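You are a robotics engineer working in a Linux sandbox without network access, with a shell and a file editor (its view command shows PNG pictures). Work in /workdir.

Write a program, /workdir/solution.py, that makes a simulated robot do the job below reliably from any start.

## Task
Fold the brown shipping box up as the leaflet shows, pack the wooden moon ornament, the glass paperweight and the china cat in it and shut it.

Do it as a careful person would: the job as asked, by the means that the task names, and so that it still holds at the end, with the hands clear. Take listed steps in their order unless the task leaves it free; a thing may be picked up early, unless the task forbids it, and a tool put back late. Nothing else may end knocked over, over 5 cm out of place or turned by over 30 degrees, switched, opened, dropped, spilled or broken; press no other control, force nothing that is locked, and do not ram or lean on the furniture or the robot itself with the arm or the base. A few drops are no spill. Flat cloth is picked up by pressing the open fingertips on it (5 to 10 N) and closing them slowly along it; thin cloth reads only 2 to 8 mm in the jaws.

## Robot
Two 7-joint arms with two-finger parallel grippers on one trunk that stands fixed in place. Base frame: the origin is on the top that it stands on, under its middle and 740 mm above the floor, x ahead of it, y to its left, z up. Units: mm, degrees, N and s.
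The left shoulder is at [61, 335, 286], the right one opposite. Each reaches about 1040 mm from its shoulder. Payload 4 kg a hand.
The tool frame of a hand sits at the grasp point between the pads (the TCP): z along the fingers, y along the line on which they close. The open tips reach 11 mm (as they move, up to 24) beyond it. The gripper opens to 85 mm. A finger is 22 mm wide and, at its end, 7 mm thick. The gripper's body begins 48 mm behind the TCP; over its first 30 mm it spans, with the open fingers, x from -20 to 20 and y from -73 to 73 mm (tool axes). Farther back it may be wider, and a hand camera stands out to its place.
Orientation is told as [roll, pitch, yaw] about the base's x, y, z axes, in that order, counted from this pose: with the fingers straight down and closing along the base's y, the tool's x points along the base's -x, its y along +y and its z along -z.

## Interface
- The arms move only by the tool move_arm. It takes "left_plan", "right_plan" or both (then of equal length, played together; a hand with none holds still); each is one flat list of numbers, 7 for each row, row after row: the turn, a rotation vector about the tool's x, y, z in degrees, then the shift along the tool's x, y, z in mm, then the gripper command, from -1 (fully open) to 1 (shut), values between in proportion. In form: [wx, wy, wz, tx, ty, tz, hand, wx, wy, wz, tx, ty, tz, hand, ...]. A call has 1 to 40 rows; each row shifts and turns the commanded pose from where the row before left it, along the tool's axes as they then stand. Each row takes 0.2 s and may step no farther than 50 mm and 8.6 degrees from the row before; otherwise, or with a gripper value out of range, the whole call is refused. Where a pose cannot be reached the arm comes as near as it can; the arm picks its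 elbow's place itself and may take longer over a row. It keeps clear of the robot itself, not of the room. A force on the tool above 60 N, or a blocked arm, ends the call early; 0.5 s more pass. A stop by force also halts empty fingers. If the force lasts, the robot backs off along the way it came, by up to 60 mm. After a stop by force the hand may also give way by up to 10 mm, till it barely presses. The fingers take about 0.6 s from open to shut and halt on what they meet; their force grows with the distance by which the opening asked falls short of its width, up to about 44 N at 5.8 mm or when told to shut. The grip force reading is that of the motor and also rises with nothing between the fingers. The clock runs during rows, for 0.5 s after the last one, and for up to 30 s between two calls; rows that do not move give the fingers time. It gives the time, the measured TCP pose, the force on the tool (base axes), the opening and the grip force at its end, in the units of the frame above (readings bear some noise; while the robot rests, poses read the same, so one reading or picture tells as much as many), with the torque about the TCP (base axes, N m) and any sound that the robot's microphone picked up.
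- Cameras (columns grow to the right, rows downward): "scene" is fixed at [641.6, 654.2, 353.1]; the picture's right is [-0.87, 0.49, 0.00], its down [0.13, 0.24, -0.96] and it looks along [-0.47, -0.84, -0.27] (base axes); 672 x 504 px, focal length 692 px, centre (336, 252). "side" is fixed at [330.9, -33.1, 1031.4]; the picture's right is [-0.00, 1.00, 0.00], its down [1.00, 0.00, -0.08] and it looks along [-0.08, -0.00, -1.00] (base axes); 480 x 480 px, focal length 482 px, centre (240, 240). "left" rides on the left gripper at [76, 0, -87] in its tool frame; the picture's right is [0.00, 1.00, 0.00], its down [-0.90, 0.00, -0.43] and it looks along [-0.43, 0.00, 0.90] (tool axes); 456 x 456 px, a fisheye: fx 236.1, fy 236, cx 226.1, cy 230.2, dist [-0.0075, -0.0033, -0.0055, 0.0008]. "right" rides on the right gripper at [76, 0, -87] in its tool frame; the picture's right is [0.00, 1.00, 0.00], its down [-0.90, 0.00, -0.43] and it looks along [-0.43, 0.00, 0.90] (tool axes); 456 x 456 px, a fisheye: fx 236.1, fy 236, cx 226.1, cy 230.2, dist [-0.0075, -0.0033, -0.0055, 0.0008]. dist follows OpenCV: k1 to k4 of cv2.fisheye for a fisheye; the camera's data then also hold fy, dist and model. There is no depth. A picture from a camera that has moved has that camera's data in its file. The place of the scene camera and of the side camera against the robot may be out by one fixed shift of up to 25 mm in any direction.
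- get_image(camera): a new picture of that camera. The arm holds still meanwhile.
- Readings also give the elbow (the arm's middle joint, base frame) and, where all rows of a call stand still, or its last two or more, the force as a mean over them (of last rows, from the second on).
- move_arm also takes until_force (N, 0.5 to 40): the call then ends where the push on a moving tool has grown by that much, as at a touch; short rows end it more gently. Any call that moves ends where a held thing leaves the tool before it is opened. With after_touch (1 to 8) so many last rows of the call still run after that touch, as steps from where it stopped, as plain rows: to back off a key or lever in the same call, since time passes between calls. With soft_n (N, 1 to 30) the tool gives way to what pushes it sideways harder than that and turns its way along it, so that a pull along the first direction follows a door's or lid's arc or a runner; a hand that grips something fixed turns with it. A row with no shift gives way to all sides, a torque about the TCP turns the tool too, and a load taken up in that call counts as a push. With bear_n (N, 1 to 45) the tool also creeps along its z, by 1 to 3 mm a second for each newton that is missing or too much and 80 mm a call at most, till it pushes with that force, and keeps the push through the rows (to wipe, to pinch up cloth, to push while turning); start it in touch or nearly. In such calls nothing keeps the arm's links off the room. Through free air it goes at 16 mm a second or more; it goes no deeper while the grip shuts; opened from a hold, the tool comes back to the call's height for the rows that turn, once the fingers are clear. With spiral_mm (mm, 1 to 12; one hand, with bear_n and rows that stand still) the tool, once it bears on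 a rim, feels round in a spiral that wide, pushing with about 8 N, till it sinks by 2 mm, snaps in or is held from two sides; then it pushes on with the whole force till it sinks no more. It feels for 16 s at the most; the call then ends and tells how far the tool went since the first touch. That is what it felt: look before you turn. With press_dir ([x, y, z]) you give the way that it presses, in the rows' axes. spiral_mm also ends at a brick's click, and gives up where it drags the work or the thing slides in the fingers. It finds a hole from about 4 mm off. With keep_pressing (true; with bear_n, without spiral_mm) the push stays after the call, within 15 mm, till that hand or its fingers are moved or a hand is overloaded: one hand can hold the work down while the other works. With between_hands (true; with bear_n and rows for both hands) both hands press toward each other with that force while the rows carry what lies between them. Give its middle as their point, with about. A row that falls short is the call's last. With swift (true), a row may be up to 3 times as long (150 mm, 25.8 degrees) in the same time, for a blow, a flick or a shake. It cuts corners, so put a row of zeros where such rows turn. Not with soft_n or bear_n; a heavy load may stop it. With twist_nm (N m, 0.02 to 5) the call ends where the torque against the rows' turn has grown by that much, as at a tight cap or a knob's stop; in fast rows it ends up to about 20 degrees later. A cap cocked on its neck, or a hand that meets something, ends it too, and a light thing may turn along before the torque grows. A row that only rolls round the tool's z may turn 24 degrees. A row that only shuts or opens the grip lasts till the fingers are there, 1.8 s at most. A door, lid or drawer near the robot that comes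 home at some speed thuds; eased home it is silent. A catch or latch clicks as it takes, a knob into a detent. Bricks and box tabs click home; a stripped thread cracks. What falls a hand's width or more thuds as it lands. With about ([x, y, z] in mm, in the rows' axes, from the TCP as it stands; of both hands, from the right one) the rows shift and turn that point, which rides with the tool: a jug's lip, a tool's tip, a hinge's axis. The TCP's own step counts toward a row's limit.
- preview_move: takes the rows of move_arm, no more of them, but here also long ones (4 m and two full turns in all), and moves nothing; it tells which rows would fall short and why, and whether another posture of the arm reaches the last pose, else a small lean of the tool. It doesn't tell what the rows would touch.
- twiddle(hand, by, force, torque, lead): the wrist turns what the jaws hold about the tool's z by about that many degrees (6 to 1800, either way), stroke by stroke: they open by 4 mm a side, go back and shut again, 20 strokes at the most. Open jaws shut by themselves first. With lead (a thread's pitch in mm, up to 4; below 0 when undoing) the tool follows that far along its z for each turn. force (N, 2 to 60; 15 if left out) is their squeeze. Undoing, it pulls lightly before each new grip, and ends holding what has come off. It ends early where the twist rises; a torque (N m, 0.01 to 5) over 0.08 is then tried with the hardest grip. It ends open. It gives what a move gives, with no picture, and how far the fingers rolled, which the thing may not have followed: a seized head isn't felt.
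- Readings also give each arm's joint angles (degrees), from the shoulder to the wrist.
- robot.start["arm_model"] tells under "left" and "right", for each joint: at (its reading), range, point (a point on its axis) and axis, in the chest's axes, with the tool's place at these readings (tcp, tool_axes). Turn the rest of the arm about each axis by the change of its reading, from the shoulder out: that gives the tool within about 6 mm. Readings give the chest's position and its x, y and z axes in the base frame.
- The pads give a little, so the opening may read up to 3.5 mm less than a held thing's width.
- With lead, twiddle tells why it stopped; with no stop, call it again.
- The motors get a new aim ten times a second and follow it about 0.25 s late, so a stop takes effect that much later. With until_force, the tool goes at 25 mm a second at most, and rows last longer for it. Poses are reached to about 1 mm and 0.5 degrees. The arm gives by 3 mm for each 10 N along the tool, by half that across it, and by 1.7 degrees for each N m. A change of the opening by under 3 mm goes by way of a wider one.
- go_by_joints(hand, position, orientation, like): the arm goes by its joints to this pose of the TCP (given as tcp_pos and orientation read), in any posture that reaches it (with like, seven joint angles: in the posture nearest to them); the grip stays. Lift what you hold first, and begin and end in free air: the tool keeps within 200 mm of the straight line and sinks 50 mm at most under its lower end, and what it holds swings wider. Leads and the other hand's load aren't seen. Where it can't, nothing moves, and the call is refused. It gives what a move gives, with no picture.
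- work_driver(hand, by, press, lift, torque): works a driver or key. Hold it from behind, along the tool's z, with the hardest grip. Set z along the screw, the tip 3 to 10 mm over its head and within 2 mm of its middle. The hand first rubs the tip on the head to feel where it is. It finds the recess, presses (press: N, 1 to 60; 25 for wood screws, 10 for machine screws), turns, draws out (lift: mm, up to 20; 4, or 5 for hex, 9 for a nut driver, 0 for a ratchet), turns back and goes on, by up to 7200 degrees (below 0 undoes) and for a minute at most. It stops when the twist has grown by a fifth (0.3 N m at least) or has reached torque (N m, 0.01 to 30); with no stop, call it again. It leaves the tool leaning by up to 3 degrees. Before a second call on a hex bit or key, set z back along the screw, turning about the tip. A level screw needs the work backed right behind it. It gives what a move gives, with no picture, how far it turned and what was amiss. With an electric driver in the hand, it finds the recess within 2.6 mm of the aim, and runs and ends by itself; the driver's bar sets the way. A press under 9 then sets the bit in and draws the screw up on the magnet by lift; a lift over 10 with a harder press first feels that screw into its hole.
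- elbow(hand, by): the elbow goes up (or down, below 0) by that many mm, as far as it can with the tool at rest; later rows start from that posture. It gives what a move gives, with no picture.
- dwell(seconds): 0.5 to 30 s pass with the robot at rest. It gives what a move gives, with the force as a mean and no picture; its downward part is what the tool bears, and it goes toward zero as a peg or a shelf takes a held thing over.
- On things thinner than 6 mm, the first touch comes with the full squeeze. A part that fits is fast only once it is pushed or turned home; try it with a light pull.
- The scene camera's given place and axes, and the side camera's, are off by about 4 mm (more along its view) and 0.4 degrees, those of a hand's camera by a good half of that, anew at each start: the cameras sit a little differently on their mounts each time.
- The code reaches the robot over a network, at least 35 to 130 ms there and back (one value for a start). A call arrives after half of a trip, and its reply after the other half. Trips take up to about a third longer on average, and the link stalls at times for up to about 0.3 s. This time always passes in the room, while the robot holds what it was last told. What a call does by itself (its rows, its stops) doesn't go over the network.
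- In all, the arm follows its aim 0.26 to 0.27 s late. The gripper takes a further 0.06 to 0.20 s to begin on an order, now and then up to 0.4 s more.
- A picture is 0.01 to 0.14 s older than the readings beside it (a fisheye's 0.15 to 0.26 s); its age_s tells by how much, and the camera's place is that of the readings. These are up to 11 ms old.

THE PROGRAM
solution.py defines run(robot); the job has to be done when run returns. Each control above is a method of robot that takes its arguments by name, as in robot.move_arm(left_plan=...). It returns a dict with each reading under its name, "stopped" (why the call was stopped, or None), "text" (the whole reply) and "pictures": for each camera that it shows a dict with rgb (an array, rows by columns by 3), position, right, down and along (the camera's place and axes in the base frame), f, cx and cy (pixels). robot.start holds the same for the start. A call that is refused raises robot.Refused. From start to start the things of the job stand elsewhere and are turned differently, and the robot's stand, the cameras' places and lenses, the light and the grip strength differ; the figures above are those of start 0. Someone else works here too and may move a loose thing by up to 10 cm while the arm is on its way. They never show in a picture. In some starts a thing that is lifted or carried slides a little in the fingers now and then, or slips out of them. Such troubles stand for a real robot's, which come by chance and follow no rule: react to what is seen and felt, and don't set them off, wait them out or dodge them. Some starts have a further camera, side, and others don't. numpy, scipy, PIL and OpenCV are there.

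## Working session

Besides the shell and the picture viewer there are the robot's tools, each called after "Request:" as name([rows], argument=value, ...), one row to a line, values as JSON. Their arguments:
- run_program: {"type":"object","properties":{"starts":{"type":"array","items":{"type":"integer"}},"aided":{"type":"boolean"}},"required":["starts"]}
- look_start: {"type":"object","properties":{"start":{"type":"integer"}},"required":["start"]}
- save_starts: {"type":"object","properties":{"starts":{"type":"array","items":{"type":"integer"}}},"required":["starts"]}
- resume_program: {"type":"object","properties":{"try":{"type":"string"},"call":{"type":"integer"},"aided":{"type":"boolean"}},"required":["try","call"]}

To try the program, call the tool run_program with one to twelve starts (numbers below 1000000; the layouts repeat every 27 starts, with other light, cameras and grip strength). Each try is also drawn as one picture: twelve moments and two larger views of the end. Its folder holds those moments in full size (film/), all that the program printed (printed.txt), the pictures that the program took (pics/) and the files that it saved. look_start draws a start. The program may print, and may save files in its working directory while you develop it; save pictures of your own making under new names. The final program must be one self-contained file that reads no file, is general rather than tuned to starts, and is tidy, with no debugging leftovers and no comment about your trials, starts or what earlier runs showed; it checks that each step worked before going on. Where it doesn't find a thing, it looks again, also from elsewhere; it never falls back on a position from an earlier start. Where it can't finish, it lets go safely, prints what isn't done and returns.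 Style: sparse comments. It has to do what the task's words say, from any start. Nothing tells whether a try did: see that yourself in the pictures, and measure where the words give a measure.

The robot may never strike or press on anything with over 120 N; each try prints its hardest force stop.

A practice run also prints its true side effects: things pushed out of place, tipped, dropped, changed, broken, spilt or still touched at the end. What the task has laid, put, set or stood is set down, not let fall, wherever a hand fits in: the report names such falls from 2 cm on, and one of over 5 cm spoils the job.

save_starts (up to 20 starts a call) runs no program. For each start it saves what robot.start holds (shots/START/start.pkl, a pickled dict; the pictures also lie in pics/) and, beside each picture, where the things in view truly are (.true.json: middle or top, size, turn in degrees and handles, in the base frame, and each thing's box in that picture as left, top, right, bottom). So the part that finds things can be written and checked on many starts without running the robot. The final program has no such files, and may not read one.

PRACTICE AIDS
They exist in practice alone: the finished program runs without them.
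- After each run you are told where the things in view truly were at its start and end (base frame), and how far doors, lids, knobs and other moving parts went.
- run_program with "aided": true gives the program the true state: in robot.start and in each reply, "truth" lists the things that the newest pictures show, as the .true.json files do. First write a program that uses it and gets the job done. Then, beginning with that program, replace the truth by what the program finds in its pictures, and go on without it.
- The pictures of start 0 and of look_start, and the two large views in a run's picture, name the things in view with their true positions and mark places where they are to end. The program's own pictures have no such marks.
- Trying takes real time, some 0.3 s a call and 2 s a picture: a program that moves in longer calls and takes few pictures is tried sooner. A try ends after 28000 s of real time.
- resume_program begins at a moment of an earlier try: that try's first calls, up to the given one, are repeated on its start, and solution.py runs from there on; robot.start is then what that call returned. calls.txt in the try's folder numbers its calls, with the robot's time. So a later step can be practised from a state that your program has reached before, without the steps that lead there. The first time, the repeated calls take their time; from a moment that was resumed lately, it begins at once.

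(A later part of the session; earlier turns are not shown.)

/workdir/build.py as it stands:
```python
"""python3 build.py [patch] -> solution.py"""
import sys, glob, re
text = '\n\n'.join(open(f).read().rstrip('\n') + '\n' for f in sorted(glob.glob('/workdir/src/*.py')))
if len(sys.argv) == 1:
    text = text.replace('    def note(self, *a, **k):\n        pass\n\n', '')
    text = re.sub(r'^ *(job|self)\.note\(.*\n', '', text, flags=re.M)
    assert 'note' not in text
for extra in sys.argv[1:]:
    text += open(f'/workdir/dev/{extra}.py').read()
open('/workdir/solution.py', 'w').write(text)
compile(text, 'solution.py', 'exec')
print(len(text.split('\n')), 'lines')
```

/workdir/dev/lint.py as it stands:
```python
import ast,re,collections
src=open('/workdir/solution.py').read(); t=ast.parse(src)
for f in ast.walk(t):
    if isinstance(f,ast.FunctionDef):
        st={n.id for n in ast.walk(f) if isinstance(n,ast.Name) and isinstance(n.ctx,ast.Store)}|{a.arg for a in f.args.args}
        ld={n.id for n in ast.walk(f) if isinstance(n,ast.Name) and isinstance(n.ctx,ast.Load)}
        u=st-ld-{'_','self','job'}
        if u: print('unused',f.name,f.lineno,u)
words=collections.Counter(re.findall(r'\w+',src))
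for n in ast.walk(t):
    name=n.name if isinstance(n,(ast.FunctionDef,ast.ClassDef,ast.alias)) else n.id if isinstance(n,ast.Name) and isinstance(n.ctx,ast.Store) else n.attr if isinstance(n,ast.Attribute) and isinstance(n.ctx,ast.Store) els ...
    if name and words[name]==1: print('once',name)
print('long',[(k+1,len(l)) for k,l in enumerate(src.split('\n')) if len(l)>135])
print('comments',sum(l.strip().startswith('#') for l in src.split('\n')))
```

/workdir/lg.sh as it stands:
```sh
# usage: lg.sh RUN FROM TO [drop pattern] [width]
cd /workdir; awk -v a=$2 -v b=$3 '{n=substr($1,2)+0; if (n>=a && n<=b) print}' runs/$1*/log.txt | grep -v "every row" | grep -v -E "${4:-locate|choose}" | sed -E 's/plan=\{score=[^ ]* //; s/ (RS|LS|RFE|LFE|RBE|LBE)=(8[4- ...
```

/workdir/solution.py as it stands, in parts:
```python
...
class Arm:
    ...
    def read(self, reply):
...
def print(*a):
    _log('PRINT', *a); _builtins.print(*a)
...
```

View /workdir/runs/084_start178/film.png

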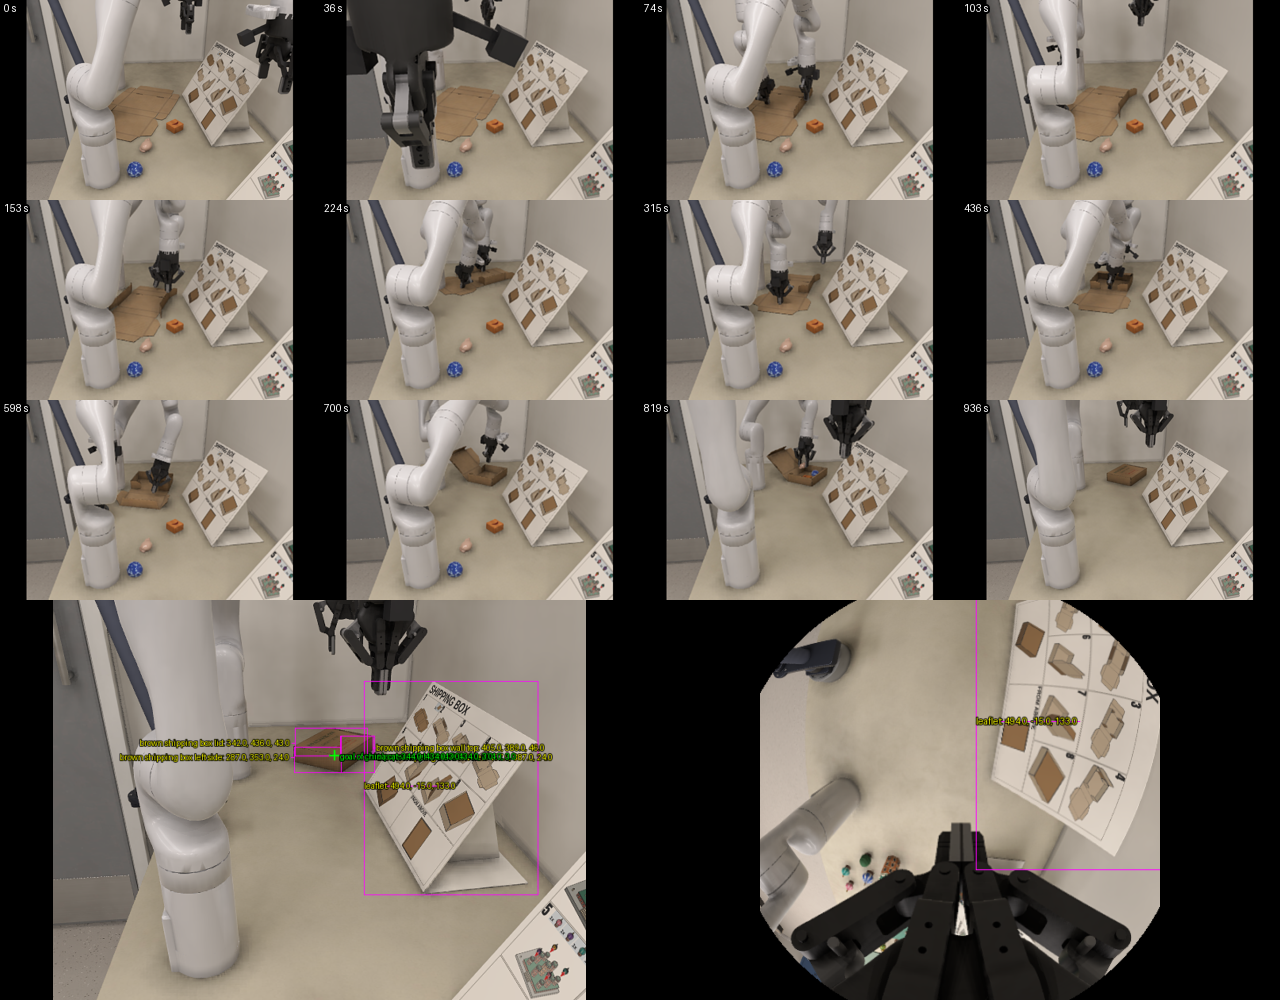

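```bash
cd /workdir; for r in runs/08[34]*; do echo -n "${r: -3} "; grep "plan step=shutting" $r/log.txt | tail -1 | grep -oE "work=\{[^}]*\}" | tr '\n' ' ';  grep " shut " $r/log.txt | tail -10 | awk 'NR<=5||NR==10' | sed -E 's/.*force=\(([^)]*)\).*BW=([0-9]+) LID=([0-9]+) FL=([0-9]+).*/\2,\3,\4(\1)/' | sed 's/-0/0/g' | tr '\n' ' '; echo; done; bash lg.sh 084_start173 0 800 "locate|choose|edge|ear |upright|roll |rim |sight|grasp|set " 150 | head -70
```

```text
135 work={x=0 yaw=0 tilt=0} 46,72,95(0,0,2) 46,73,97(0,-1,1) 46,79,99(0,-2,3) 46,85,99(0,-2,4) 46,85,99(0,0,0) 46,92,99(1,0,3) 
137 work={x=0 yaw=0 tilt=0} 45,77,95(1,0,2) 45,77,96(0,-1,0) 45,80,97(0,-2,3) 45,85,98(0,-2,3) 45,85,98(0,0,0) 45,92,98(0,-1,3) 
138 work={x=0 yaw=0 tilt=0} 48,73,96(1,-1,3) 48,73,96(0,-1,0) 48,80,97(-1,-2,4) 48,85,97(-1,-2,4) 48,85,97(0,0,0) 48,92,97(0,-1,4) 
140 work={x=0 yaw=180 tilt=0} 86,72,96(0,0,1) 86,72,98(0,-1,1) 86,78,101(0,-2,3) 86,84,102(1,-2,4) 86,83,102(0,0,0) 86,92,102(0,0,3) 
143 work={x=0 yaw=180 tilt=0} 90,72,96(-1,0,2) 90,72,98(0,-1,1) 90,79,101(-1,-2,4) 90,85,101(0,-2,4) 90,85,101(0,0,0) 90,92,101(2,-1,3) 
145 work={x=0 yaw=180 tilt=0} 90,72,96(1,0,2) 90,72,97(0,-1,1) 90,79,98(0,-2,2) 90,85,98(-1,-2,3) 90,84,98(0,0,0) 90,92,98(0,-1,2) 
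147 work={x=0 yaw=0 tilt=0} 86,76,96(1,0,1) 86,76,96(0,0,0) 86,80,96(1,-1,2) 86,85,96(1,-1,3) 86,85,96(0,0,0) 86,90,96(0,0,4) 
152 work={x=0 yaw=180 tilt=0} 90,72,96(0,-1,2) 90,72,98(0,-1,1) 90,78,99(0,-2,3) 90,85,99(0,-1,3) 90,85,99(0,0,0) 90,92,99(1,-1,4) 
154 work={x=0 yaw=180 tilt=0} 91,72,95(0,0,2) 90,72,96(0,-1,1) 88,78,99(0,-1,2) 87,84,99(0,-1,3) 86,84,99(0,0,0) 90,91,99(1,0,5) 
155 work={x=0 yaw=0 tilt=0} 47,72,96(0,-1,1) 47,72,97(0,-1,1) 47,78,98(0,-2,3) 47,84,98(-1,-2,3) 47,83,98(0,0,0) 47,92,98(-2,-1,4) 
156 work={x=0 yaw=180 tilt=0} 88,72,96(0,-1,2) 88,72,97(0,0,0) 88,78,97(0,-2,3) 88,85,97(0,-2,3) 88,84,97(0,0,0) 88,92,98(0,0,3) 
158 work={x=0 yaw=180 tilt=0} 90,72,96(0,0,2) 90,73,96(0,-1,1) 90,77,98(0,-2,3) 90,84,98(-1,-2,3) 90,84,98(0,0,0) 90,92,98(1,0,3) 
163 work={x=-25 yaw=0 tilt=0} 90,72,94(0,0,2) 90,72,95(0,-1,0) 89,77,98(0,-2,3) 86,85,98(0,-2,4) 86,85,98(0,0,0) 90,92,98(0,-1,3) 
166 work={x=0 yaw=180 tilt=0} 84,73,95(0,0,2) 84,73,96(0,0,0) 84,79,97(0,-2,2) 84,86,98(0,-1,3) 84,85,98(0,0,0) 84,92,98(0,-1,2) 
168 work={x=0 yaw=180 tilt=0} 90,72,96(0,0,2) 90,73,97(0,-1,1) 90,78,100(0,-2,4) 90,85,102(-1,0,2) 90,85,102(0,0,0) 90,92,101(0,-1,4) 
169 work={x=0 yaw=180 tilt=12} 90,72,96(0,-1,3) 90,73,96(0,-1,1) 90,78,97(0,-1,3) 90,85,97(0,-2,3) 90,85,97(0,0,0) 90,92,97(0,0,3) 
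171 work={x=0 yaw=180 tilt=0} 89,70,96(0,0,1) 89,70,98(0,-1,2) 89,77,100(0,-2,2) 89,84,102(0,-1,3) 89,84,101(0,0,0) 89,90,101(0,0,3) 
173 work={x=0 yaw=180 tilt=0} 86,75,96(0,0,2) 86,76,98(0,-1,1) 86,80,101(0,-2,3) 86,83,104(0,0,2) 86,83,102(0,0,0) 86,92,102(1,0,4) 
175 work={x=0 yaw=180 tilt=-12} 46,73,95(0,0,2) 46,76,95(0,0,0) 46,80,97(0,-2,3) 46,85,99(0,-2,4) 46,85,99(0,0,0) 90,93,99(0,-1,5) 
176 work={x=0 yaw=0 tilt=0} 45,72,96(1,0,2) 45,72,97(0,-1,1) 45,78,98(-1,-2,3) 45,85,106(0,-2,4) 45,86,102(0,0,0) 45,93,102(0,-1,4) 
177 work={x=-25 yaw=180 tilt=-12} 89,71,96(0,0,1) 90,71,96(0,-1,0) 90,75,98(-1,-2,3) 88,82,99(-1,-1,3) 88,82,99(0,0,0) 91,90,99(1,1,2) 
178 work={x=0 yaw=0 tilt=0} 47,74,95(0,0,1) 47,75,95(0,-1,1) 47,79,96(0,-2,2) 47,85,96(0,-2,3) 47,85,96(0,0,0) 47,92,96(0,-1,4) 
180 work={x=0 yaw=180 tilt=0} 90,72,94(-1,0,2) 90,73,96(0,-1,1) 90,77,98(-1,-2,3) 90,84,98(0,-2,3) 90,84,98(0,0,0) 90,91,98(1,0,3) 
184 work={x=0 yaw=0 tilt=0} 88,73,96(0,0,1) 88,73,96(0,0,0) 88,78,97(0,-2,3) 88,85,97(0,-2,3) 88,85,97(0,0,0) 88,91,97(-1,-1,4) 
#28 36s survey box=[143 151 8.9] front=275 things=([0 558 32],[173 495 0],[151 635 50]) true=((3,560,14),(175,494,16),(152,636,14)) TRUE [145 152 9.0]
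#28 36s options step=right side up least=6.6 now=46.6 best=(((200,130,9),7)) 
#39 51s slide place=(200,130,9) stop=(200,130,9) margin=20.0 side=-1 work={spot=(0,50) turn=180 lean=0} help={spot=1}} 
#47 62s plan step=left side up margin=12.0 side=-1 work={along=0 yaw=180 tilt=0} help={spot=(60,-0) yaw=0 lean=(14,14)}} 
#76 104s DONE left side up [188 141 9.6 LFE=-30 LBE=-30] TRUE [189 142 10.0 LFE=-29 LBE=-29]
#76 104s options step=right side up least=6.6 now=46.6 best=(((110,-130,320),0)) 
#82 110s slide place=(110,-130,320) stop=(180,100,10) margin=20.0 side=-1 work={spot=(-97,0) turn=0 lean=0} help={spot=1}} 
#95 123s slide place=(110,-130,320) stop=(180,60,0) margin=20.0 side=-1 work={spot=(-99,35) turn=0 lean=0} help={spot=1}} 
#108 135s slide place=(110,-130,320) stop=(180,0,-10) margin=20.0 side=-1 work={spot=(-99,35) turn=0 lean=15} help={spot=1}} 
#121 148s slide place=(110,-130,320) stop=(180,-20,-10) margin=6.7 side=-1 work={spot=(-99,35) turn=0 lean=15} help={spot=1}} 
#150 177s slide place=(110,-130,320) stop=(180,-60,-10) margin=0.77 side=1 work={spot=(-99,-35) turn=180 lean=15} help={spot=0}} 
#163 190s slide place=(110,-130,320) stop=(140,-120,-30) margin=11.7 side=1 work={spot=(-99,-35) turn=180 lean=0} help={spot=0}} 
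#177 204s slide place=(110,-130,320) stop=(110,-130,-40) margin=-1.9 side=1 work={spot=(-99,-35) turn=180 lean=-15} help={spot=0}} 
#185 214s plan step=right side up margin=15.5 side=-1 work={along=35 yaw=0 tilt=12} help={spot=(-60,0) yaw=270 lean=(0,0)}} 
#214 252s DONE right side up [107 -130 -38.1 RFE=-36 LFE=-31 RBE=-34 LBE=-27] TRUE [108 -129 -38.0 RFE=-35 LFE=-29 RBE=-35 LBE=-29]
#253 297s slide place=(180,0,350) stop=(180,0,-10) margin=20.0 side=1 work={spot=(97,35) turn=180 lean=0} help={spot=0}} 
#319 384s slide place=(175,0,10) stop=(175,0,10) margin=20.0 side=-1 work={spot=(97,0) turn=0 lean=0} help={spot=0}} 
#355 433s options step=raising the front least=0 now=40 best=(((175,90,0),0)) 
#365 440s slide place=(175,90,0) stop=(175,90,0) margin=20.0 side=1 work={spot=(97,0) turn=180 lean=0} help={spot=0}} 
#373 452s plan step=raising the front margin=13.2 side=-1 work={hand=1 yaw=90 lean=0} help={spot=(-40,50) yaw=180 lean=(-14,-14)}} 
#411 494s DONE raising the front [174 92 0.2 RBE=82 FW=41 WT=16 IW=1] TRUE [173 93 0.0 FW=48 WT=1 IW=1]
#411 494s options step=rolling the front over least=0 now=0.79 best=() 
#411 494s plan step=rolling the front over margin=17.1 side=1 work={x=15 yaw=-90 tilt=24} help={spot=(-40,55) yaw=90 lean=(-14,-14)}} 
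#448 546s DONE rolling the front over [174 95 0.6 RBE=82 FW=52 WT=52 IW=44] TRUE [174 96 1.0 FW=51 WT=52 IW=35]
#448 546s options step=locking the front least=0 now=0 best=() 
#448 546s plan step=locking the front margin=11.8 side=-1 work={x=15 yaw=0 tilt=12} help={spot=(0,58) yaw=180 lean=(-14,-14)}} 
#484 596s move_arm heard: click, click
#492 604s DONE locking the front [174 95 0.7 RBE=82 FW=89 WT=89 IW=90] TRUE [174 96 1.0 FW=89 WT=85 IW=94]
#492 604s options step=right wing least=0 now=40 best=(((185,-40,-5),0)) 
#505 615s slide place=(185,-40,-5) stop=(185,-40,-5) margin=20.0 side=1 work={spot=(98,0) turn=180 lean=0} help={spot=0}} 
#513 628s plan step=flap margin=20.0 side=1 work={along=-40 yaw=180 tilt=-12} help={spot=(-45,140) yaw=180 lean=(0,0)}} 
#547 674s DONE flap [180 -40 -6.0 RFE=83 RBE=82 FW=90 WT=87 IW=90 FL=103] TRUE [180 -40 -6.0 FW=89 WT=85 IW=94 FL=102]
#547 674s options step=right wing least=0 now=0 best=() 
#547 674s plan step=left wing margin=20.0 side=-1 work={along=0 yaw=0 tilt=12} help={spot=(15,242) yaw=270 lean=(14,-14)}} 
#570 700s DONE left wing [185 -42 -5.5 RFE=82 RBE=82 FW=87 WT=81 IW=91 FL=102 LW=45] TRUE [186 -40 -6.0 FW=89 WT=85 IW=94 FL=102 LW=44]
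#570 700s options step=right wing least=0 now=40 best=(((160,40,200),0)) 
#598 726s slide place=(160,40,200) stop=(120,-160,-90) margin=20.0 side=1 work={spot=(100,35) turn=0 lean=15} help={spot=4}} 
#614 746s slide place=(160,40,200) stop=(160,40,-160) margin=20.0 side=1 work={spot=(-98,0) turn=0 lean=0} help={spot=0}} 
#622 762s plan step=right wing margin=20.0 side=1 work={along=0 yaw=0 tilt=-12} help={spot=(-15,157) yaw=180 lean=(-14,14)}} 
#653 798s DONE right wing [162 39 -158.7 RFE=83 LFE=82 RBE=83 FW=92 WT=68 IW=94 FL=101 RW=42 LW=44] TRUE [162 39 -159.0 FW=89 WT=85 IW=94 FL=102 RW=43
#653 798s options step=lifting the lid least=0 now=0 best=() 
#653 798s plan step=lifting the lid margin=19.8 side=-1 work={x=-35 yaw=180 tilt=-14} help={spot=(-35,-20) yaw=90 lean=(20,0)}} 
#678 831s DONE lifting the lid [161 38 -158.9 RFE=81 LFE=82 FW=89 WT=68 IW=94 BW=8 FL=94 RW=43 LW=41] TRUE [162 38 -159.0 FW=89 WT=85 IW=94 BW=8 LID=-
#678 831s options step=raising the back least=0 now=0 best=() 
#678 831s plan step=raising the back margin=19.5 side=-1 work={x=-35 yaw=90 tilt=-14 lean=16} help={spot=(0,-20) yaw=270 lean=(-20,0)}} 
#703 867s DONE raising the back [161 37 -158.7 FW=89 WT=68 IW=94 BW=43 FL=97 RW=44 LW=44] TRUE [162 38 -159.0 FW=89 WT=85 IW=94 BW=42 FL=96 RW=43 LW=4
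#703 867s options step=packing the wooden moon ornament least=0 now=0 best=() 
#703 867s carry margin=20.0 side=1 work={yaw=0 lean=12} help={spot=0}} yaw=90 
#720 882s carry margin=20.0 side=1 work={yaw=0 lean=12} help={spot=0}} yaw=90 
#747 921s DONE packing the wooden moon ornament [162 38 -158.8 FW=89 WT=67 IW=94 BW=42 FL=96 RW=44 LW=44] TRUE [162 38 -159.0 FW=89 WT=85 IW=94 BW=42 
#747 921s options step=packing the glass paperweight least=0 now=0 best=() 
#747 921s carry margin=18.4 side=1 work={yaw=180 lean=12} help={spot=0}} yaw=60 
#756 935s PRINT While packing the glass paperweight: it was moved.
#760 938s FAILED packing the glass paperweight [162 37 -158.8 FW=89 WT=65 IW=94 BW=43 FL=96 RW=45 LW=44] TRUE [162 38 -159.0 FW=89 WT=85 IW=94 BW=42 F
#760 938s options step=packing the glass paperweight least=0 now=0 best=() 
#760 938s carry margin=20.0 side=1 work={yaw=180 lean=24} help={spot=0}} yaw=60 
#781 964s DONE packing the glass paperweight [161 41 -159.4 FW=90 WT=63 IW=94 BW=42 FL=96 RW=45 LW=44] TRUE [161 41 -159.0 FW=89 WT=85 IW=94 BW=42 FL=
#781 964s options step=packing the china cat least=0 now=0 best=() 
#781 964s carry margin=18.8 side=1 work={yaw=180 lean=0} help={spot=0}} yaw=0 
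```

```bash
cd /workdir; ls; wc -l src/*.py; grep -n "class Shut" -A75 src/g_steps.py
```

```text
build.py
dev
last.sh
layouts.png
lg.sh
m1.png
m2.png
mont.py
pics
res.sh
runs
shots
solution.py
src
start0
xl.sh
xp.sh
   145 src/a_base.py
   179 src/b_model.py
   221 src/c_sight.py
   175 src/d_room.py
   134 src/e_robot.py
   339 src/f_plan.py
   808 src/g_steps.py
   382 src/h_job.py
  2383 total
745:class Shut(Step):
746-    """Presses the lid home with one finger, while the other holds the flap back till it is inside the front."""
747-    name, result, hover, gap = 'shutting the lid', {'back': 90, 'lid': 91}, 150, 45
748-
749-    @cached_property
750-    def work(self):
751-        return self.role(styles(x={0: 0, 25: 1, -25: 1}, yaw={0: 0, 180: 0}, tilt=tilts(12, 24)), ())
752-
753-    def pose(self, way, y, z):
754-        """By the front finger's pad."""
755-        return reach_to((way.x, y + self.gap / 2, z + abs(way.tilt) / 5), way.yaw, (way.tilt, 0), end=21.5 * UP)
756-
757-    def path(self, way):
758-        return [self.pose(way, -76, 120), self.pose(way, -55, 45)]
759-
760-    def motion(self, job, arm, way):
761-        def stroke(*points):
762-            for point in points:
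763-                job.move(arm, job.box.pose(self.pose(way, *point)), step=8)
764-                job.note('shut', at=point, force=job.box.axes.T @ arm.force)
765-                if norm(arm.force) > 14:
766-                    return False
767-            return True
768-
769-        job.move(arm, job.box.pose(self.pose(way, -76, 110)), step=20, rest=0)
770-        if not stroke((-76, 82), (-56, 78), (-53, 70), (-53, 61)):
771-            raise Trouble('the flap would not go in')
772-        stroke((-60, 85), (-45, 85), (-45, 60), (-45, 52), (-45, 47), (-45, 43))
773-        if arm.pose[0][2] > job.box.pose(self.pose(way, -45, 49))[0][2]:
774-            raise Trouble('the lid would not go down')
775-        job.dwell(3)
776-        job.move(arm, shifted(arm.aim, 25 * UP), step=5)
777-
778-    def done(self, job):
779-        return job.choose([self.after.angles, self.before.angles, *AJAR]) == 0 and self.finished
780-
781-
782-def chain(*steps):
783-    for former, step in zip(steps, steps[1:]):
784-        step.former = former
785-    return [[step] for step in steps]
786-
787-
788-def all_steps(things):
789-    """The job's steps, in groups within which the order is free."""
790-    sides = ('right', '+', 1), ('left', '-', -1)
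791-    floor = {(x, y): (159 + x) / 25 + abs(y) / 40 for x in (-159, -125, -99) for y in (0, 45, -45)}
792-    lid = {(-140, 0): 0, (-140, -45): 1, (-140, 35): 1, (-110, -50): 2, (-110, 35): 2}
793-    walls = [Crease(f'folding the {name} side up', 'side' + tag, (99 * s, 0), 45.5, {0: 0, 35: 2, -35: 2}, 156, 87, floor)
794-             for name, tag, s in sides]
795-    ears = [Ear(f'folding the {name} {end} ear in', f'{end} ear{tag}', s, e)
796-            for end, e in (('front', -1), ('back', 1)) for name, tag, s in sides]
797-    wings = [Crease(f'creasing the {name} wing', 'wing' + tag, (94.6 * s, 207), 37.4, {0: 0, 20: 1.5, -20: 1.5}, 92, 46,
798-                    {(u, v * s): cost for (u, v), cost in lid.items()}) for name, tag, s in sides]
799-    flap = Crease('creasing the flap', 'flap', (0, 264.6), 38.4, {0: 0, 40: 1, -40: 1}, 171, 98,
800-                  {(-125, 0): 0, (-125, 45): 1, (-125, -45): 1})
801-    groups = [walls, ears, *chain(FrontUp(), RollOver(), LockFront()), wings + [flap], *chain(LiftLid(), BackUp()),
802-              *([Pack(thing)] for thing in things), *chain(Preclose(), TuckWings(), Shut())]
803-    shape = Box(0, 0, 0)
804-    for group in groups:
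805-        before, shape = shape, shape.folded({name: angle for step in group for name, angle in step.result.items()})
806-        for step in group:
807-            step.prepare(shape.folded({name: before.angles[name] for name in step.result}))
808-    return groups
```

```bash
cd /workdir; python3 build.py; python3 dev/lint.py; wc -l solution.py; diff solution.py dev/clean_v1.py | head; grep -n "note(" solution.py | head
```

```text
2375 lines
once run
once numpy
once __call__
long []
comments 19
2374 solution.py
```

```bash
cd /workdir; sed -n 1,560p solution.py
```

```text
"""Folds a mailer box up from its flat blank, packs three ornaments in it and shuts it.

Units: mm, degrees, N, s. A pose is (TCP position, tool axes). The box's own frame has its
origin under the middle of its floor, with the lid toward +y.
"""
import re
from collections import Counter
from contextlib import suppress
from functools import cached_property
from itertools import product
from types import SimpleNamespace

import cv2
import numpy as np
from scipy import ndimage
from scipy.sparse.csgraph import connected_components, dijkstra
from scipy.spatial import cKDTree
from scipy.spatial.transform import Rotation

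X, Y, UP = np.eye(3)
TIP = 23.8 * UP
OPEN_TIP = 10.5 * UP
WIDE = 85


class Trouble(Exception):
    """A step can't go on."""


# Geometry

def vec(*values):
    return np.array(values, float)


def dot(a, b):
    return np.einsum('...i,...i', a, b)


def norm(v):
    return np.sqrt(dot(v, v))


def unit(v):
    return v / np.maximum(norm(v), 1e-9)[..., None]


def sind(angle):
    return np.sin(np.radians(angle))


def cosd(angle):
    return np.cos(np.radians(angle))


def wrap(angle):
    return (angle + 180) % 360 - 180


def bearing(v):
    return np.degrees(np.arctan2(v[..., 1], v[..., 0]))


def toward(angle, length=1):
    return vec(cosd(angle), sind(angle)) * length


def rotation(vectors):
    return Rotation.from_rotvec(np.radians(vectors).reshape(-1, 3)).as_matrix().reshape(*vectors.shape, 3)


def turn(axis, angle):
    return rotation(np.multiply.outer(angle, axis))


def twist(a, b):
    """The rotation vector from axes a to axes b, in a."""
    return Rotation.from_matrix(a.T @ b).as_rotvec(degrees=True)


def down(yaw, lean=(0, 0)):
    """Tool axes with the fingers down, the camera toward yaw and the wrist leaning toward lean."""
    return rotation(np.asarray(lean, float) @ [Y, -X]) @ turn(UP, yaw) * (1, -1, -1)


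def yaw_and_lean(axes):
    back = -axes[:, 2]
    lean = unit(back[:2]) * np.degrees(np.arctan2(norm(back[:2]), back[2]))
    return bearing(rotation(lean @ [-Y, X]) @ axes[:, 0]), lean


def reach_to(point, yaw, lean=(0, 0), edge=(0, 0), end=TIP):
    """The pose that puts the fingers' end, or the spot `edge` beside its middle, at a point."""
    axes = down(yaw, lean)
    return vec(*point) - axes @ (end + down(yaw).T @ vec(*edge, 0)), axes


def tip_of(pose):
    return pose[0] + pose[1] @ TIP


def shifted(pose, by):
    return pose[0] + by, pose[1]


def raised_to(pose, height):
    return shifted(pose, UP * max(0, height - tip_of(pose)[2]))


def stacked(poses):
    return np.array([p for p, _ in poses]), np.array([axes for _, axes in poses])


def between(start, poses, step=45, spin=8):
    """Poses at short steps along straight lines of the fingertips."""
    path = []
    for pose in poses:
        a, b, change = tip_of(start), tip_of(pose), twist(start[1], pose[1])
        count = int(max(norm(b - a) / step, norm(change) / spin) + .999) or 1
        for k in np.arange(1, count + 1) / count:
            axes = start[1] @ rotation(change * k)
            path.append((a + (b - a) * k - axes @ TIP, axes))
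        start = pose
    return path


class Frame:
    """An upright frame on the table."""

    def __init__(self, x, y, yaw):
        self.place, self.origin, self.yaw, self.axes = vec(x, y, yaw), vec(x, y, 0), yaw, turn(UP, yaw)

    def point(self, p):
        return self.origin + np.asarray(p, float) @ self.axes.T

    def local(self, p):
        return (p - self.origin) @ self.axes

    def pose(self, pose):
        return self.point(pose[0]), self.axes @ pose[1]

    def inner(self, x, y, yaw):
        return Frame(*self.point([x, y, 0])[:2], self.yaw + yaw)


# The box

def both_sides(half):
    return half + [(-x, y) for x, y in reversed(half)]


def cut_pattern():
    """Each panel's parent, a point of its crease, its outward direction and its flat outline."""
    panels = {
        'floor': (None, (0, 0), (0, 1), both_sides([(99, -76.5), (99, 76.5)])),
        'front': ('floor', (0, -76.5), (0, -1), both_sides([(100.5, -121.5), (100.5, -76.5)])),
        'rim': ('front', (0, -121.5), (0, -1), both_sides([(98, -128.2), (98, -121.5)])),
        'inner': ('rim', (0, -128.2), (0, -1),
                  both_sides([(38, -171), (40, -174), (68, -174), (71, -171), (94, -171), (96, -128.2)])),
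        'back': ('floor', (0, 76.5), (0, 1), both_sides([(100.5, 76.5), (100.5, 121.5)])),
        'lid': ('back', (0, 121.5), (0, 1), both_sides([(95.5, 121.5), (95.5, 264.6)])),
        'flap': ('lid', (0, 264.6), (0, 1), both_sides([(91, 264.6), (78.2, 302.7)])),
    }
    for s, tag in ((1, '+'), (-1, '-')):
        for name, parent, crease, outward, outline in (
                ('side', 'floor', (99, 0), (1, 0), [(99, -74.5), (144.5, -74.5), (144.5, 74.5), (99, 74.5)]),
                ('front ear', 'side' + tag, (0, -73.5), (0, -1),
                 [(102, -73.5), (102, -131.3), (132, -131.3), (142.7, -112), (142.7, -73.5)]),
                ('back ear', 'side' + tag, (0, 73.2), (0, 1),
                 [(102, 73.2), (142.6, 73.2), (142.6, 108), (132, 126.5), (102, 126.5)]),
                ('wing', 'lid', (94.6, 0), (1, 0),
                 [(94.6, 127), (108.5, 136), (122.5, 151.5), (131.7, 170), (131.7, 245.3), (94.6, 259.5)])):
            panels[name + tag] = (parent, (s * crease[0], crease[1]), (s * outward[0], outward[1]),
                                  [(s * x, y) for x, y in outline])
    return panels


def along_outline(outline, spacing):
    """Evenly spread points of an outline at half the card's thickness, and the directions there."""
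    points, tangents = [], []
    corners = [vec(x, y, 1.5) for x, y in outline]
    for a, b in zip(corners, corners[1:] + corners[:1]):
        count = max(1, round(norm(b - a) / spacing))
        points += [a + (b - a) * (k + .5) / count for k in range(count)]
        tangents += [unit(b - a)] * count
    return np.array(points), np.array(tangents)


def closed_outline(outline, spacing):
    corners = [vec(x, y, 1.5) for x, y in outline]
    return np.vstack([np.linspace(a, b, int(norm(b - a) / spacing) + 1, endpoint=False)
                      for a, b in zip(corners, corners[1:] + corners[:1])])


PANELS = cut_pattern()
EDGES = {name: along_outline(panel[3], 7) for name, panel in PANELS.items()}
OUTLINES = {name: closed_outline(panel[3], 16) for name, panel in PANELS.items()}


class Box(Frame):
    """The box's place and the angles of its creases (0 is flat)."""

    def __init__(self, x, y, yaw, angles=None):
        super().__init__(x, y, yaw)
        self.angles = dict.fromkeys(PANELS, 0.) | (angles or {})

    def folded(self, angles):
        return Box(*self.place, self.angles | angles)

    def moved(self, place):
        return Box(*place, self.angles)

    def panels(self):
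        """For each panel, the turn and shift that take it from the flat blank to where it is."""
        placed = {None: (self.axes, self.origin)}
        for name, (parent, crease, outward, _) in PANELS.items():
            axes, origin = placed[parent]
            fold, pivot = turn(np.cross(vec(*outward, 0), UP), self.angles[name]), vec(*crease, 1.5)
            placed[name] = axes @ fold, origin + axes @ (pivot - fold @ pivot)
        del placed[None]
        return placed

    def outlines(self):
        return {name: OUTLINES[name] @ axes.T + origin for name, (axes, origin) in self.panels().items()}

    def patches(self):
        """For each panel, points on its edges and its face."""
        return [np.vstack([outline, (2 * outline[::2] + outline.mean(0)) / 3, (outline[::4] + 2 * outline.mean(0)) / 3])
                for outline in self.outlines().values()]

    def cloud(self):
        return np.vstack(self.patches())

    def raised(self):
        points = self.cloud()
        return points[points[:, 2] > 8]


# The robot, as spheres

UPPER_ARM, FOREARM, WRIST = 420.8, 314.4, 309.5
SHOULDERS = {1: vec(60, 330, 286), -1: vec(60, -330, 286)}
ARM_RADII = vec(48, 48, 50, 54, 52, 52, 52)


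def hand_spheres(gap):
    """Rows of x, y, z and radius in the tool frame, up to the wrist."""
    k = gap / WIDE
    finger = [(0, gap / 2 + 3 * k, 14 - 13 * k, 11), (0, 3 + 47 * k, -4 - 14 * k, 13),
              (0, 14 + 36 * k, -30 - 10 * k, 21), (0, 36 + 14 * k, -63, 23), (55, 25, -160, 26)]
    middle = [(0, 0, -74, 30), (0, 0, -110, 43), (0, 0, -150, 46), (80, 0, -90, 26),
              (0, 0, -200, 48), (0, 0, -255, 50), (0, 0, -WRIST, 54)]
    return np.array(finger + [(x, -y, z, r) for x, y, z, r in finger] + middle)


def hand_at(p, axes, gap):
    spheres = hand_spheres(gap)
    return np.swapaxes(p[..., None] + np.tensordot(axes, spheres[:, :3], (-1, -1)), -1, -2), spheres[:, 3]


def arm_at(side, p, axes, gap, elbow=None):
    """An arm's sphere centres and radii, how far it is from its joints' ends (in about mm), and its elbow's sway.

    The elbow picks its own place, and sways widely while the wrist is nearly straight.
    """
    shoulder, along = SHOULDERS[side], axes[..., 2]
    wrist = p - WRIST * along
    span, out = norm(wrist - shoulder), unit(wrist - shoulder)
    across = unit(np.cross(UP, out))
    if elbow is None:
        c = np.clip((UPPER_ARM ** 2 + span ** 2 - FOREARM ** 2) / (2 * UPPER_ARM * span), -1, 1)[..., None]
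        elbow = shoulder + UPPER_ARM * (c * out + np.sqrt(1 - c * c) * np.cross(out, across))
    forearm = unit(wrist - elbow)
    bend_axis = np.cross(forearm, along)
    bend_axis = unit(bend_axis * np.sign(dot(bend_axis, across) + 1e-9)[..., None])
    roll = np.degrees(np.arccos(np.clip(-dot(bend_axis, axes[..., 1]), -1, 1)))
    bend = np.degrees(np.arccos(np.clip(dot(forearm, along), -1, 1)))
    slack = np.min([span - 251, 715 - span, 158 - roll, 2 * (115 - bend), 8 + bend * .7], axis=0)
    links = [wrist + (elbow - wrist) * k for k in (.25, .5, .75, 1)]
    links += [elbow + (shoulder - elbow) * k for k in (.22, .45, .7)]
    centres, radii = hand_at(p, axes, gap)
    sway = across * np.clip(140 - 4 * bend, 0, 100)[..., None]
    return np.concatenate([centres, np.stack(links, -2)], -2), np.r_[radii, ARM_RADII], slack, sway


def elbow_of(centres):
    return centres[..., -4, :]


def upright_posture(side, pose):
    """The joint angles for a pose with the elbow at its highest."""
    def angle(a, b, about):
        return np.degrees(np.arctan2(np.cross(a, b) @ about, a @ b))

    along, elbow = pose[1][:, 2], elbow_of(arm_at(side, *pose, 0)[0])
    wrist = pose[0] - WRIST * along
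    upper, fore, heading = unit(elbow - SHOULDERS[side]), unit(wrist - elbow), bearing(wrist - SHOULDERS[side])
    across = vec(*toward(heading + 90), 0)
    hinge = unit(np.cross(fore, along) * np.sign(np.cross(fore, along) @ across))
    return vec(-side * heading, angle(UP, upper, across), 0, angle(upper, fore, across),
               side * angle(across, hinge, fore), angle(fore, along, hinge), side * angle(hinge, -pose[1][:, 1], along))


def trunk_spheres():
    spheres = [(0, 0, z, 47) for z in (0, 25, 55)] + [(x, 0, 106, 28) for x in range(-90, 51, 20)]
    spheres += [(-.12 * (z - 100), 0, z, 30) for z in range(130, 720, 30)]
    for x, y, _ in SHOULDERS.values():
        spheres += [(x, y, z, 49 if z < 220 else 66) for z in range(0, 301, 25)]
    return np.array(spheres, float)


TRUNK = trunk_spheres()


def apart(a, a_radii, b, b_radii):
    """The least gap between two sets of spheres."""
    a, b = np.float32(a), np.float32(b)
    squares = a @ np.swapaxes(-2 * b, -1, -2) + (dot(a, a) + 1)[..., :, None] + dot(b, b)[..., None, :]
    return (np.sqrt(squares) - np.float32(a_radii[:, None] + b_radii)).min((-1, -2))


def arms_apart(a, a_radii, b, b_radii):
    """The gap between two arms, less the berth that the robot gives their links."""
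    return apart(a, a_radii + 9 * (a_radii > 47), b, b_radii + 9 * (b_radii > 47))


# Seeing

MOUNT_SPREAD = vec(2.5, 2.5, 3, .005, .005, .005, .01)
PALEST = -.034


class Camera:
    """What is learnt about a hand camera: its true mount and lens scale, the table's colour and the card's redness."""

    def __init__(self):
        self.mount = np.zeros(7)
        self.table, self.card = np.zeros(2), .13


class View:
    """A hand camera's picture as log colour ratios, with a mask of what isn't the robot itself."""

    def __init__(self, picture, camera, spheres):
        self.camera, self.lens, self.place = camera, picture, np.array(picture['position'], float)
        self.axes = np.array([picture[key] for key in ('right', 'down', 'along')], float)
        self.rgb = cv2.GaussianBlur(picture['rgb'].astype(np.float32), (0, 0), .8)
        logs = np.log(self.rgb + 4)
        self.colour = logs[..., :2] - logs[..., 1:]
        self.clear = self.without_robot(spheres)

    def without_robot(self, spheres):
        height, width = self.rgb.shape[:2]
        u, v = np.meshgrid(np.arange(0, width, 2) - self.lens['cx'], np.arange(0, height, 2) - self.lens['cy'])
        angle, around = np.hypot(u, v) / self.lens['f'], np.arctan2(v, u)
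        rays = np.dstack([np.sin(angle) * np.cos(around), np.sin(angle) * np.sin(around), np.cos(angle)]) @ self.axes
        offsets = spheres[:, :3] - self.place
        cones = np.sqrt(np.maximum(1 - (spheres[:, 3] / norm(offsets)) ** 2, 0))
        hidden = cv2.resize((rays @ unit(offsets).T > cones).any(2).astype(np.uint8), (width, height))
        light = self.rgb.max(2)
        patches = ndimage.label(light < min(62, .42 * np.percentile(light, 80)))[0]
        rim = np.unique(np.r_[patches[0], patches[-1], patches[:, 0], patches[:, -1]])
        hidden |= ndimage.binary_fill_holes(np.isin(patches, rim[rim > 0]) & (np.arange(height) > height / 2)[:, None])
        hidden |= np.isin(patches, rim[rim > 0])
        return cv2.dilate(hidden, np.ones((7, 7), np.uint8)) == 0

    def project(self, points, mount=None):
        mount = self.camera.mount if mount is None else mount
        q = (points - self.place) @ self.axes.T - mount[:3]
        q = q + np.cross(mount[3:6], q)
        radius = norm(q[..., :2]) + 1e-9
        angle = np.minimum(np.arctan2(radius, q[..., 2]), 1.5)
        bent = angle * np.polyval([*self.lens['dist'][::-1], 1], angle ** 2) * (1 + mount[6])
        scale = vec(self.lens['f'], self.lens['fy'])
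        return q[..., :2] * (bent / radius)[..., None] * scale + (self.lens['cx'] - .5, self.lens['cy'] - .5)

    @staticmethod
    def sample(image, pixels, order=0):
        return ndimage.map_coordinates(image.astype(np.float32), [pixels[..., 1], pixels[..., 0]], order=order)

    def fill(self, shapes):
        mask = np.zeros(self.clear.shape, np.uint8)
        for pixels in shapes:
            cv2.fillPoly(mask, [np.round(pixels * 16).astype(np.int32)], 1, shift=4)
        return mask

    def silhouette(self, box):
        return self.fill(self.project(outline) for outline in box.outlines().values())

    def tints(self, blur=0):
        """How much redder and how much yellower than the table each pixel is."""
        colour = cv2.GaussianBlur(self.colour, (0, 0), blur) if blur else self.colour
        return np.moveaxis(colour - self.camera.table, 2, 0)

    def card(self):
        red, yellow = self.tints()
        return (red > .055) & (red < .26) & (yellow > .045)

    @cached_property
    def evidence(self):
        """For each pixel, how it speaks for card being there, and for a cut edge being there."""
        sharpness = ndimage.gaussian_gradient_magnitude(np.log(self.rgb.mean(2) + 4), 1.2)
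        redness = self.tints()[0] / self.camera.card
        return self.clear * np.clip(6 * (redness - .72), -1, 1), self.clear * np.minimum(sharpness * 60 - 1, 3)

    def agreement(self, box):
        """How many pixels speak for the box having this shape."""
        edges = np.zeros(self.clear.shape, np.uint8)
        for outline in box.outlines().values():
            pixels = np.round(self.project(outline)).astype(np.int32)
            raised = np.minimum(outline[:, 2], np.roll(outline[:, 2], 1)) > 9
            cv2.polylines(edges, np.stack([pixels, np.roll(pixels, 1, 0)], 1)[raised], False, 1, 3)
        return (self.silhouette(box) * self.evidence[0] + edges * self.evidence[1]).sum()

    def beige(self):
        red, yellow = self.tints(1.5)
        return yellow - 1.2 * red

    def bare_table(self, palest=PALEST):
        red, yellow = self.tints(1.5)
        smooth = ndimage.gaussian_gradient_magnitude(np.log(self.rgb.mean(2) + 4), 1.2) < .018
        return (np.abs(red) < .045) & (self.beige() > palest) & (yellow < .13) & smooth


def plan_view(views, masks, points):
    """For each point, the number of views that show it in their mask and the number that show it at all."""
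    hits, seen = np.zeros((2, *points.shape[:-1]))
    for view, mask in zip(views, masks):
        found = view.sample(view.clear * (1 + mask), view.project(points))
        hits += found == 2
        seen += found > 0
    return hits, seen


def table_grid(cell, z):
    xs, ys = np.arange(-250, 700, cell), np.arange(-1000, 1001, cell)
    return np.stack(np.broadcast_arrays(xs[:, None], ys[None, :], float(z)), -1)


def find_box(views, shape, yaws=range(0, 360, 3)):
    """Where the box's plan matches the card-coloured part of the table best, and how well."""
    cell, half = 5, 70
    grid = table_grid(cell, 3)
    hits, seen = plan_view(views, [view.card() for view in views], grid)
    card = np.pad((2 * hits - seen) / np.maximum(seen, 1), half).astype(np.float32)
    best = (-1, None)
    for yaw in yaws:
        plan = np.zeros((2 * half + 1,) * 2, np.uint8)
        for outline in shape.moved((0, 0, yaw)).outlines().values():
            cv2.fillPoly(plan, [np.round(outline[:, 1::-1] / cell + half).astype(np.int32)], 1)
        pattern = 2. * plan - cv2.dilate(plan, np.ones((9, 9), np.uint8))
        match = cv2.matchTemplate(card, pattern.astype(np.float32), cv2.TM_CCORR) / np.abs(pattern).sum()
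        i, j = np.unravel_index(match.argmax(), match.shape)
        if match[i, j] > best[0]:
            best = (match[i, j], shape.moved((*grid[i, j, :2], yaw)))
    return best


def edge_points(box):
    """All edge points of the box, the directions of the edges there and the panels' normals."""
    parts = [(EDGES[name][0] @ axes.T + origin, EDGES[name][1] @ axes.T, np.tile(axes[:, 2], (len(EDGES[name][0]), 1)))
             for name, (axes, origin) in box.panels().items()]
    return [np.vstack(part) for part in zip(*parts)]


def match_edges(view, box, reach):
    """Pairs points of the box's expected silhouette with the nearest true ends of the card."""
    points, tangents, faces = edge_points(box)
    pixels, shape = view.project(points), view.silhouette(box)
    normals = unit(view.project(points + tangents) - pixels)[:, ::-1] * (1, -1)
    ahead, behind = (sum(view.sample(shape, pixels + s * k * normals) for k in (2.5, 4.5)) for s in (1, -1))
    normals *= np.where(ahead > behind, -1, 1)[:, None]
    face = np.sign(dot(view.project(points + faces) - pixels, normals)) * 1.5
    pixels = view.project(points + face[:, None] * faces)
    offsets = np.arange(-reach - 3, reach + 3.1, .5)
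    line = pixels[:, None] + offsets[:, None] * normals[:, None]
    red, clear = view.sample(view.tints()[0], line, 1), view.sample(view.clear, line)
    inside, outside = red[:, :-12], red[:, 12:]
    valid = (clear[:, :-12] * clear[:, 12:] > 0) & (inside > .055) & (inside < .26) & (outside < .055)
    drop = ndimage.uniform_filter1d(red[:, 3:-9] - red[:, 9:-3], 3, axis=1)
    best = (valid * drop * (1 - .4 * np.abs(offsets[6:-6]) / reach)).argmax(1)
    rows = np.arange(len(best))
    near = np.clip(best[:, None] + np.arange(-4, 5), 0, drop.shape[1] - 1)
    weights = np.maximum(drop[rows[:, None], near] - .4 * drop[rows, best, None], 1e-9)
    found = dot(weights, offsets[6:-6][near]) / weights.sum(1)
    expected = (np.abs(ahead - behind) == 2) & (clear[:, len(offsets) // 2 - 6::12][:, :2].min(1) > 0)
    use = np.flatnonzero(expected & valid[rows, best] & (drop[rows, best] > .03))
    return SimpleNamespace(use=use, face=face[use, None], normals=normals[use], expected=expected.sum(),
                           targets=(pixels + found[:, None] * normals)[use])


def fit_box(views, box, loose, calibrate=False, reaches=(22, 14, 8, 5, 4, 4)):
    """Fits the box's place, the creases in loose (name: spread) and, if asked, the cameras' mounts.

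    Returns the box and the share of its expected silhouette that was found where the fit puts it.
    """
    cameras = list({id(view.camera): view.camera for view in views}.values()) if calibrate else []
    split = 3 + len(loose)
    prior = np.r_[box.place, [box.angles[name] for name in loose], np.zeros(7 * len(cameras))]
    spread = np.r_[30, 30, 10, list(loose.values()), np.tile(MOUNT_SPREAD, len(cameras))]
    state = np.concatenate([prior[:split]] + [camera.mount for camera in cameras])

    def box_of(values):
        return Box(*values[:3], box.angles | dict(zip(loose, values[3:split])))

    def misses(values):
        points, _, faces = edge_points(box_of(values))
        mounts = {id(camera): values[split + 7 * k:][:7] for k, camera in enumerate(cameras)}
        return np.concatenate([
            dot(view.project(points[m.use] + m.face * faces[m.use], mounts.get(id(view.camera))) - m.targets, m.normals)
            for view, m in zip(views, matches)])

    for reach in reaches:
        matches = [match_edges(view, box_of(state), reach) for view in views]
        miss = misses(state)
        slopes = np.stack([(misses(state + step) - miss) * 100 for step in np.diag(spread) / 100], 1)
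        change = np.zeros(len(state))
        for _ in range(4):
            weighted = slopes.T * (.1 / (1 + ((miss + slopes @ change) / (reach / 4)) ** 2))
            change = -np.linalg.solve(weighted @ slopes + np.eye(len(state)), weighted @ miss + (state - prior) / spread)
        state = state + change * spread
        for k, camera in enumerate(cameras):
            camera.mount = state[split + 7 * k:][:7]
    found = (np.abs(misses(state)) < 2).sum()
    return box_of(state), found / max(60, sum(m.expected for m in matches))


def learn_colours(views, box=None):
    """Takes the colours from the box and beside it or, lacking one, the table's from the pictures at large."""
    for camera in {view.camera for view in views}:
        table, card = [], [np.zeros((0, 2))]
        for view in (view for view in views if view.camera is camera):
            region, colour = view.clear, cv2.GaussianBlur(view.colour, (0, 0), 1.5)
            if box:
                shape = view.silhouette(box)
                near, far = (cv2.dilate(shape, np.ones((size, size), np.uint8)) for size in (9, 41))
                card.append(colour[region & (shape > 0)])
                region = region & (far > near)
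            table.append(colour[region])
        table, card = np.vstack(table), np.vstack(card)
        if box:
            beige = table[:, 1] - 1.2 * table[:, 0]
            table = table[beige > np.percentile(beige, 80) - .025]
        if len(table) > 200:
            camera.table = np.median(table, 0) + (0, 0 if box else .03)
        if len(card) > 200:
            camera.card = np.clip(np.median(card[:, 0]) - camera.table[0], .09, .17)


# The ornaments

def rounded(length, width, rings):
    return np.array([(*toward(angle, size) * (length / 2, width / 2), z) for z, size in rings for angle in range(0, 360, 20)])


def ornaments():
    """Their hulls, the turns after which they look alike, their spots in the box and their tints against the table's."""
    keys = 'name', 'width', 'hull', 'turns', 'slot', 'tinted'
    return [SimpleNamespace(**dict(zip(keys, values)), place=None, packed_at=None) for values in (
        ('wooden moon ornament', 48, vec(*product((-24, 24), (-24, 24), (0, 28))), 90, (-56, -14),
```

Request:
run_program(starts=[213,214,215,216,217,218,219,220,221,222,223,224])

```text
start 213: the simulator could not run this start; take another

start 214: the simulator could not run this start; take another

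start 215: the simulator could not run this start; take another

start 216: the simulator could not run this start; take another

start 217: the simulator could not run this start; take another

start 218: the simulator could not run this start; take another

start 219: the simulator could not run this start; take another

start 220: the simulator could not run this start; take another

start 221: the simulator could not run this start; take another

start 222: the simulator could not run this start; take another

start 223: the simulator could not run this start; take another

start 224: the simulator could not run this start; take another
```

```bash
cd /workdir; ls -t runs | head -5; python3 -c "import ast;ast.parse(open('solution.py').read());import solution;print('ok')"; df -h /workdir | tail -1; du -sh runs; free -m
```

```text
085_start223
085_start222
085_start217
085_start214
085_start218
ok
/dev/vda        252G  7.0G   75G   9% /
5.4G	runs
               total        used        free      shared  buff/cache   available
Mem:            3984         401        3198          13         638        3582
Swap:              0           0           0
```

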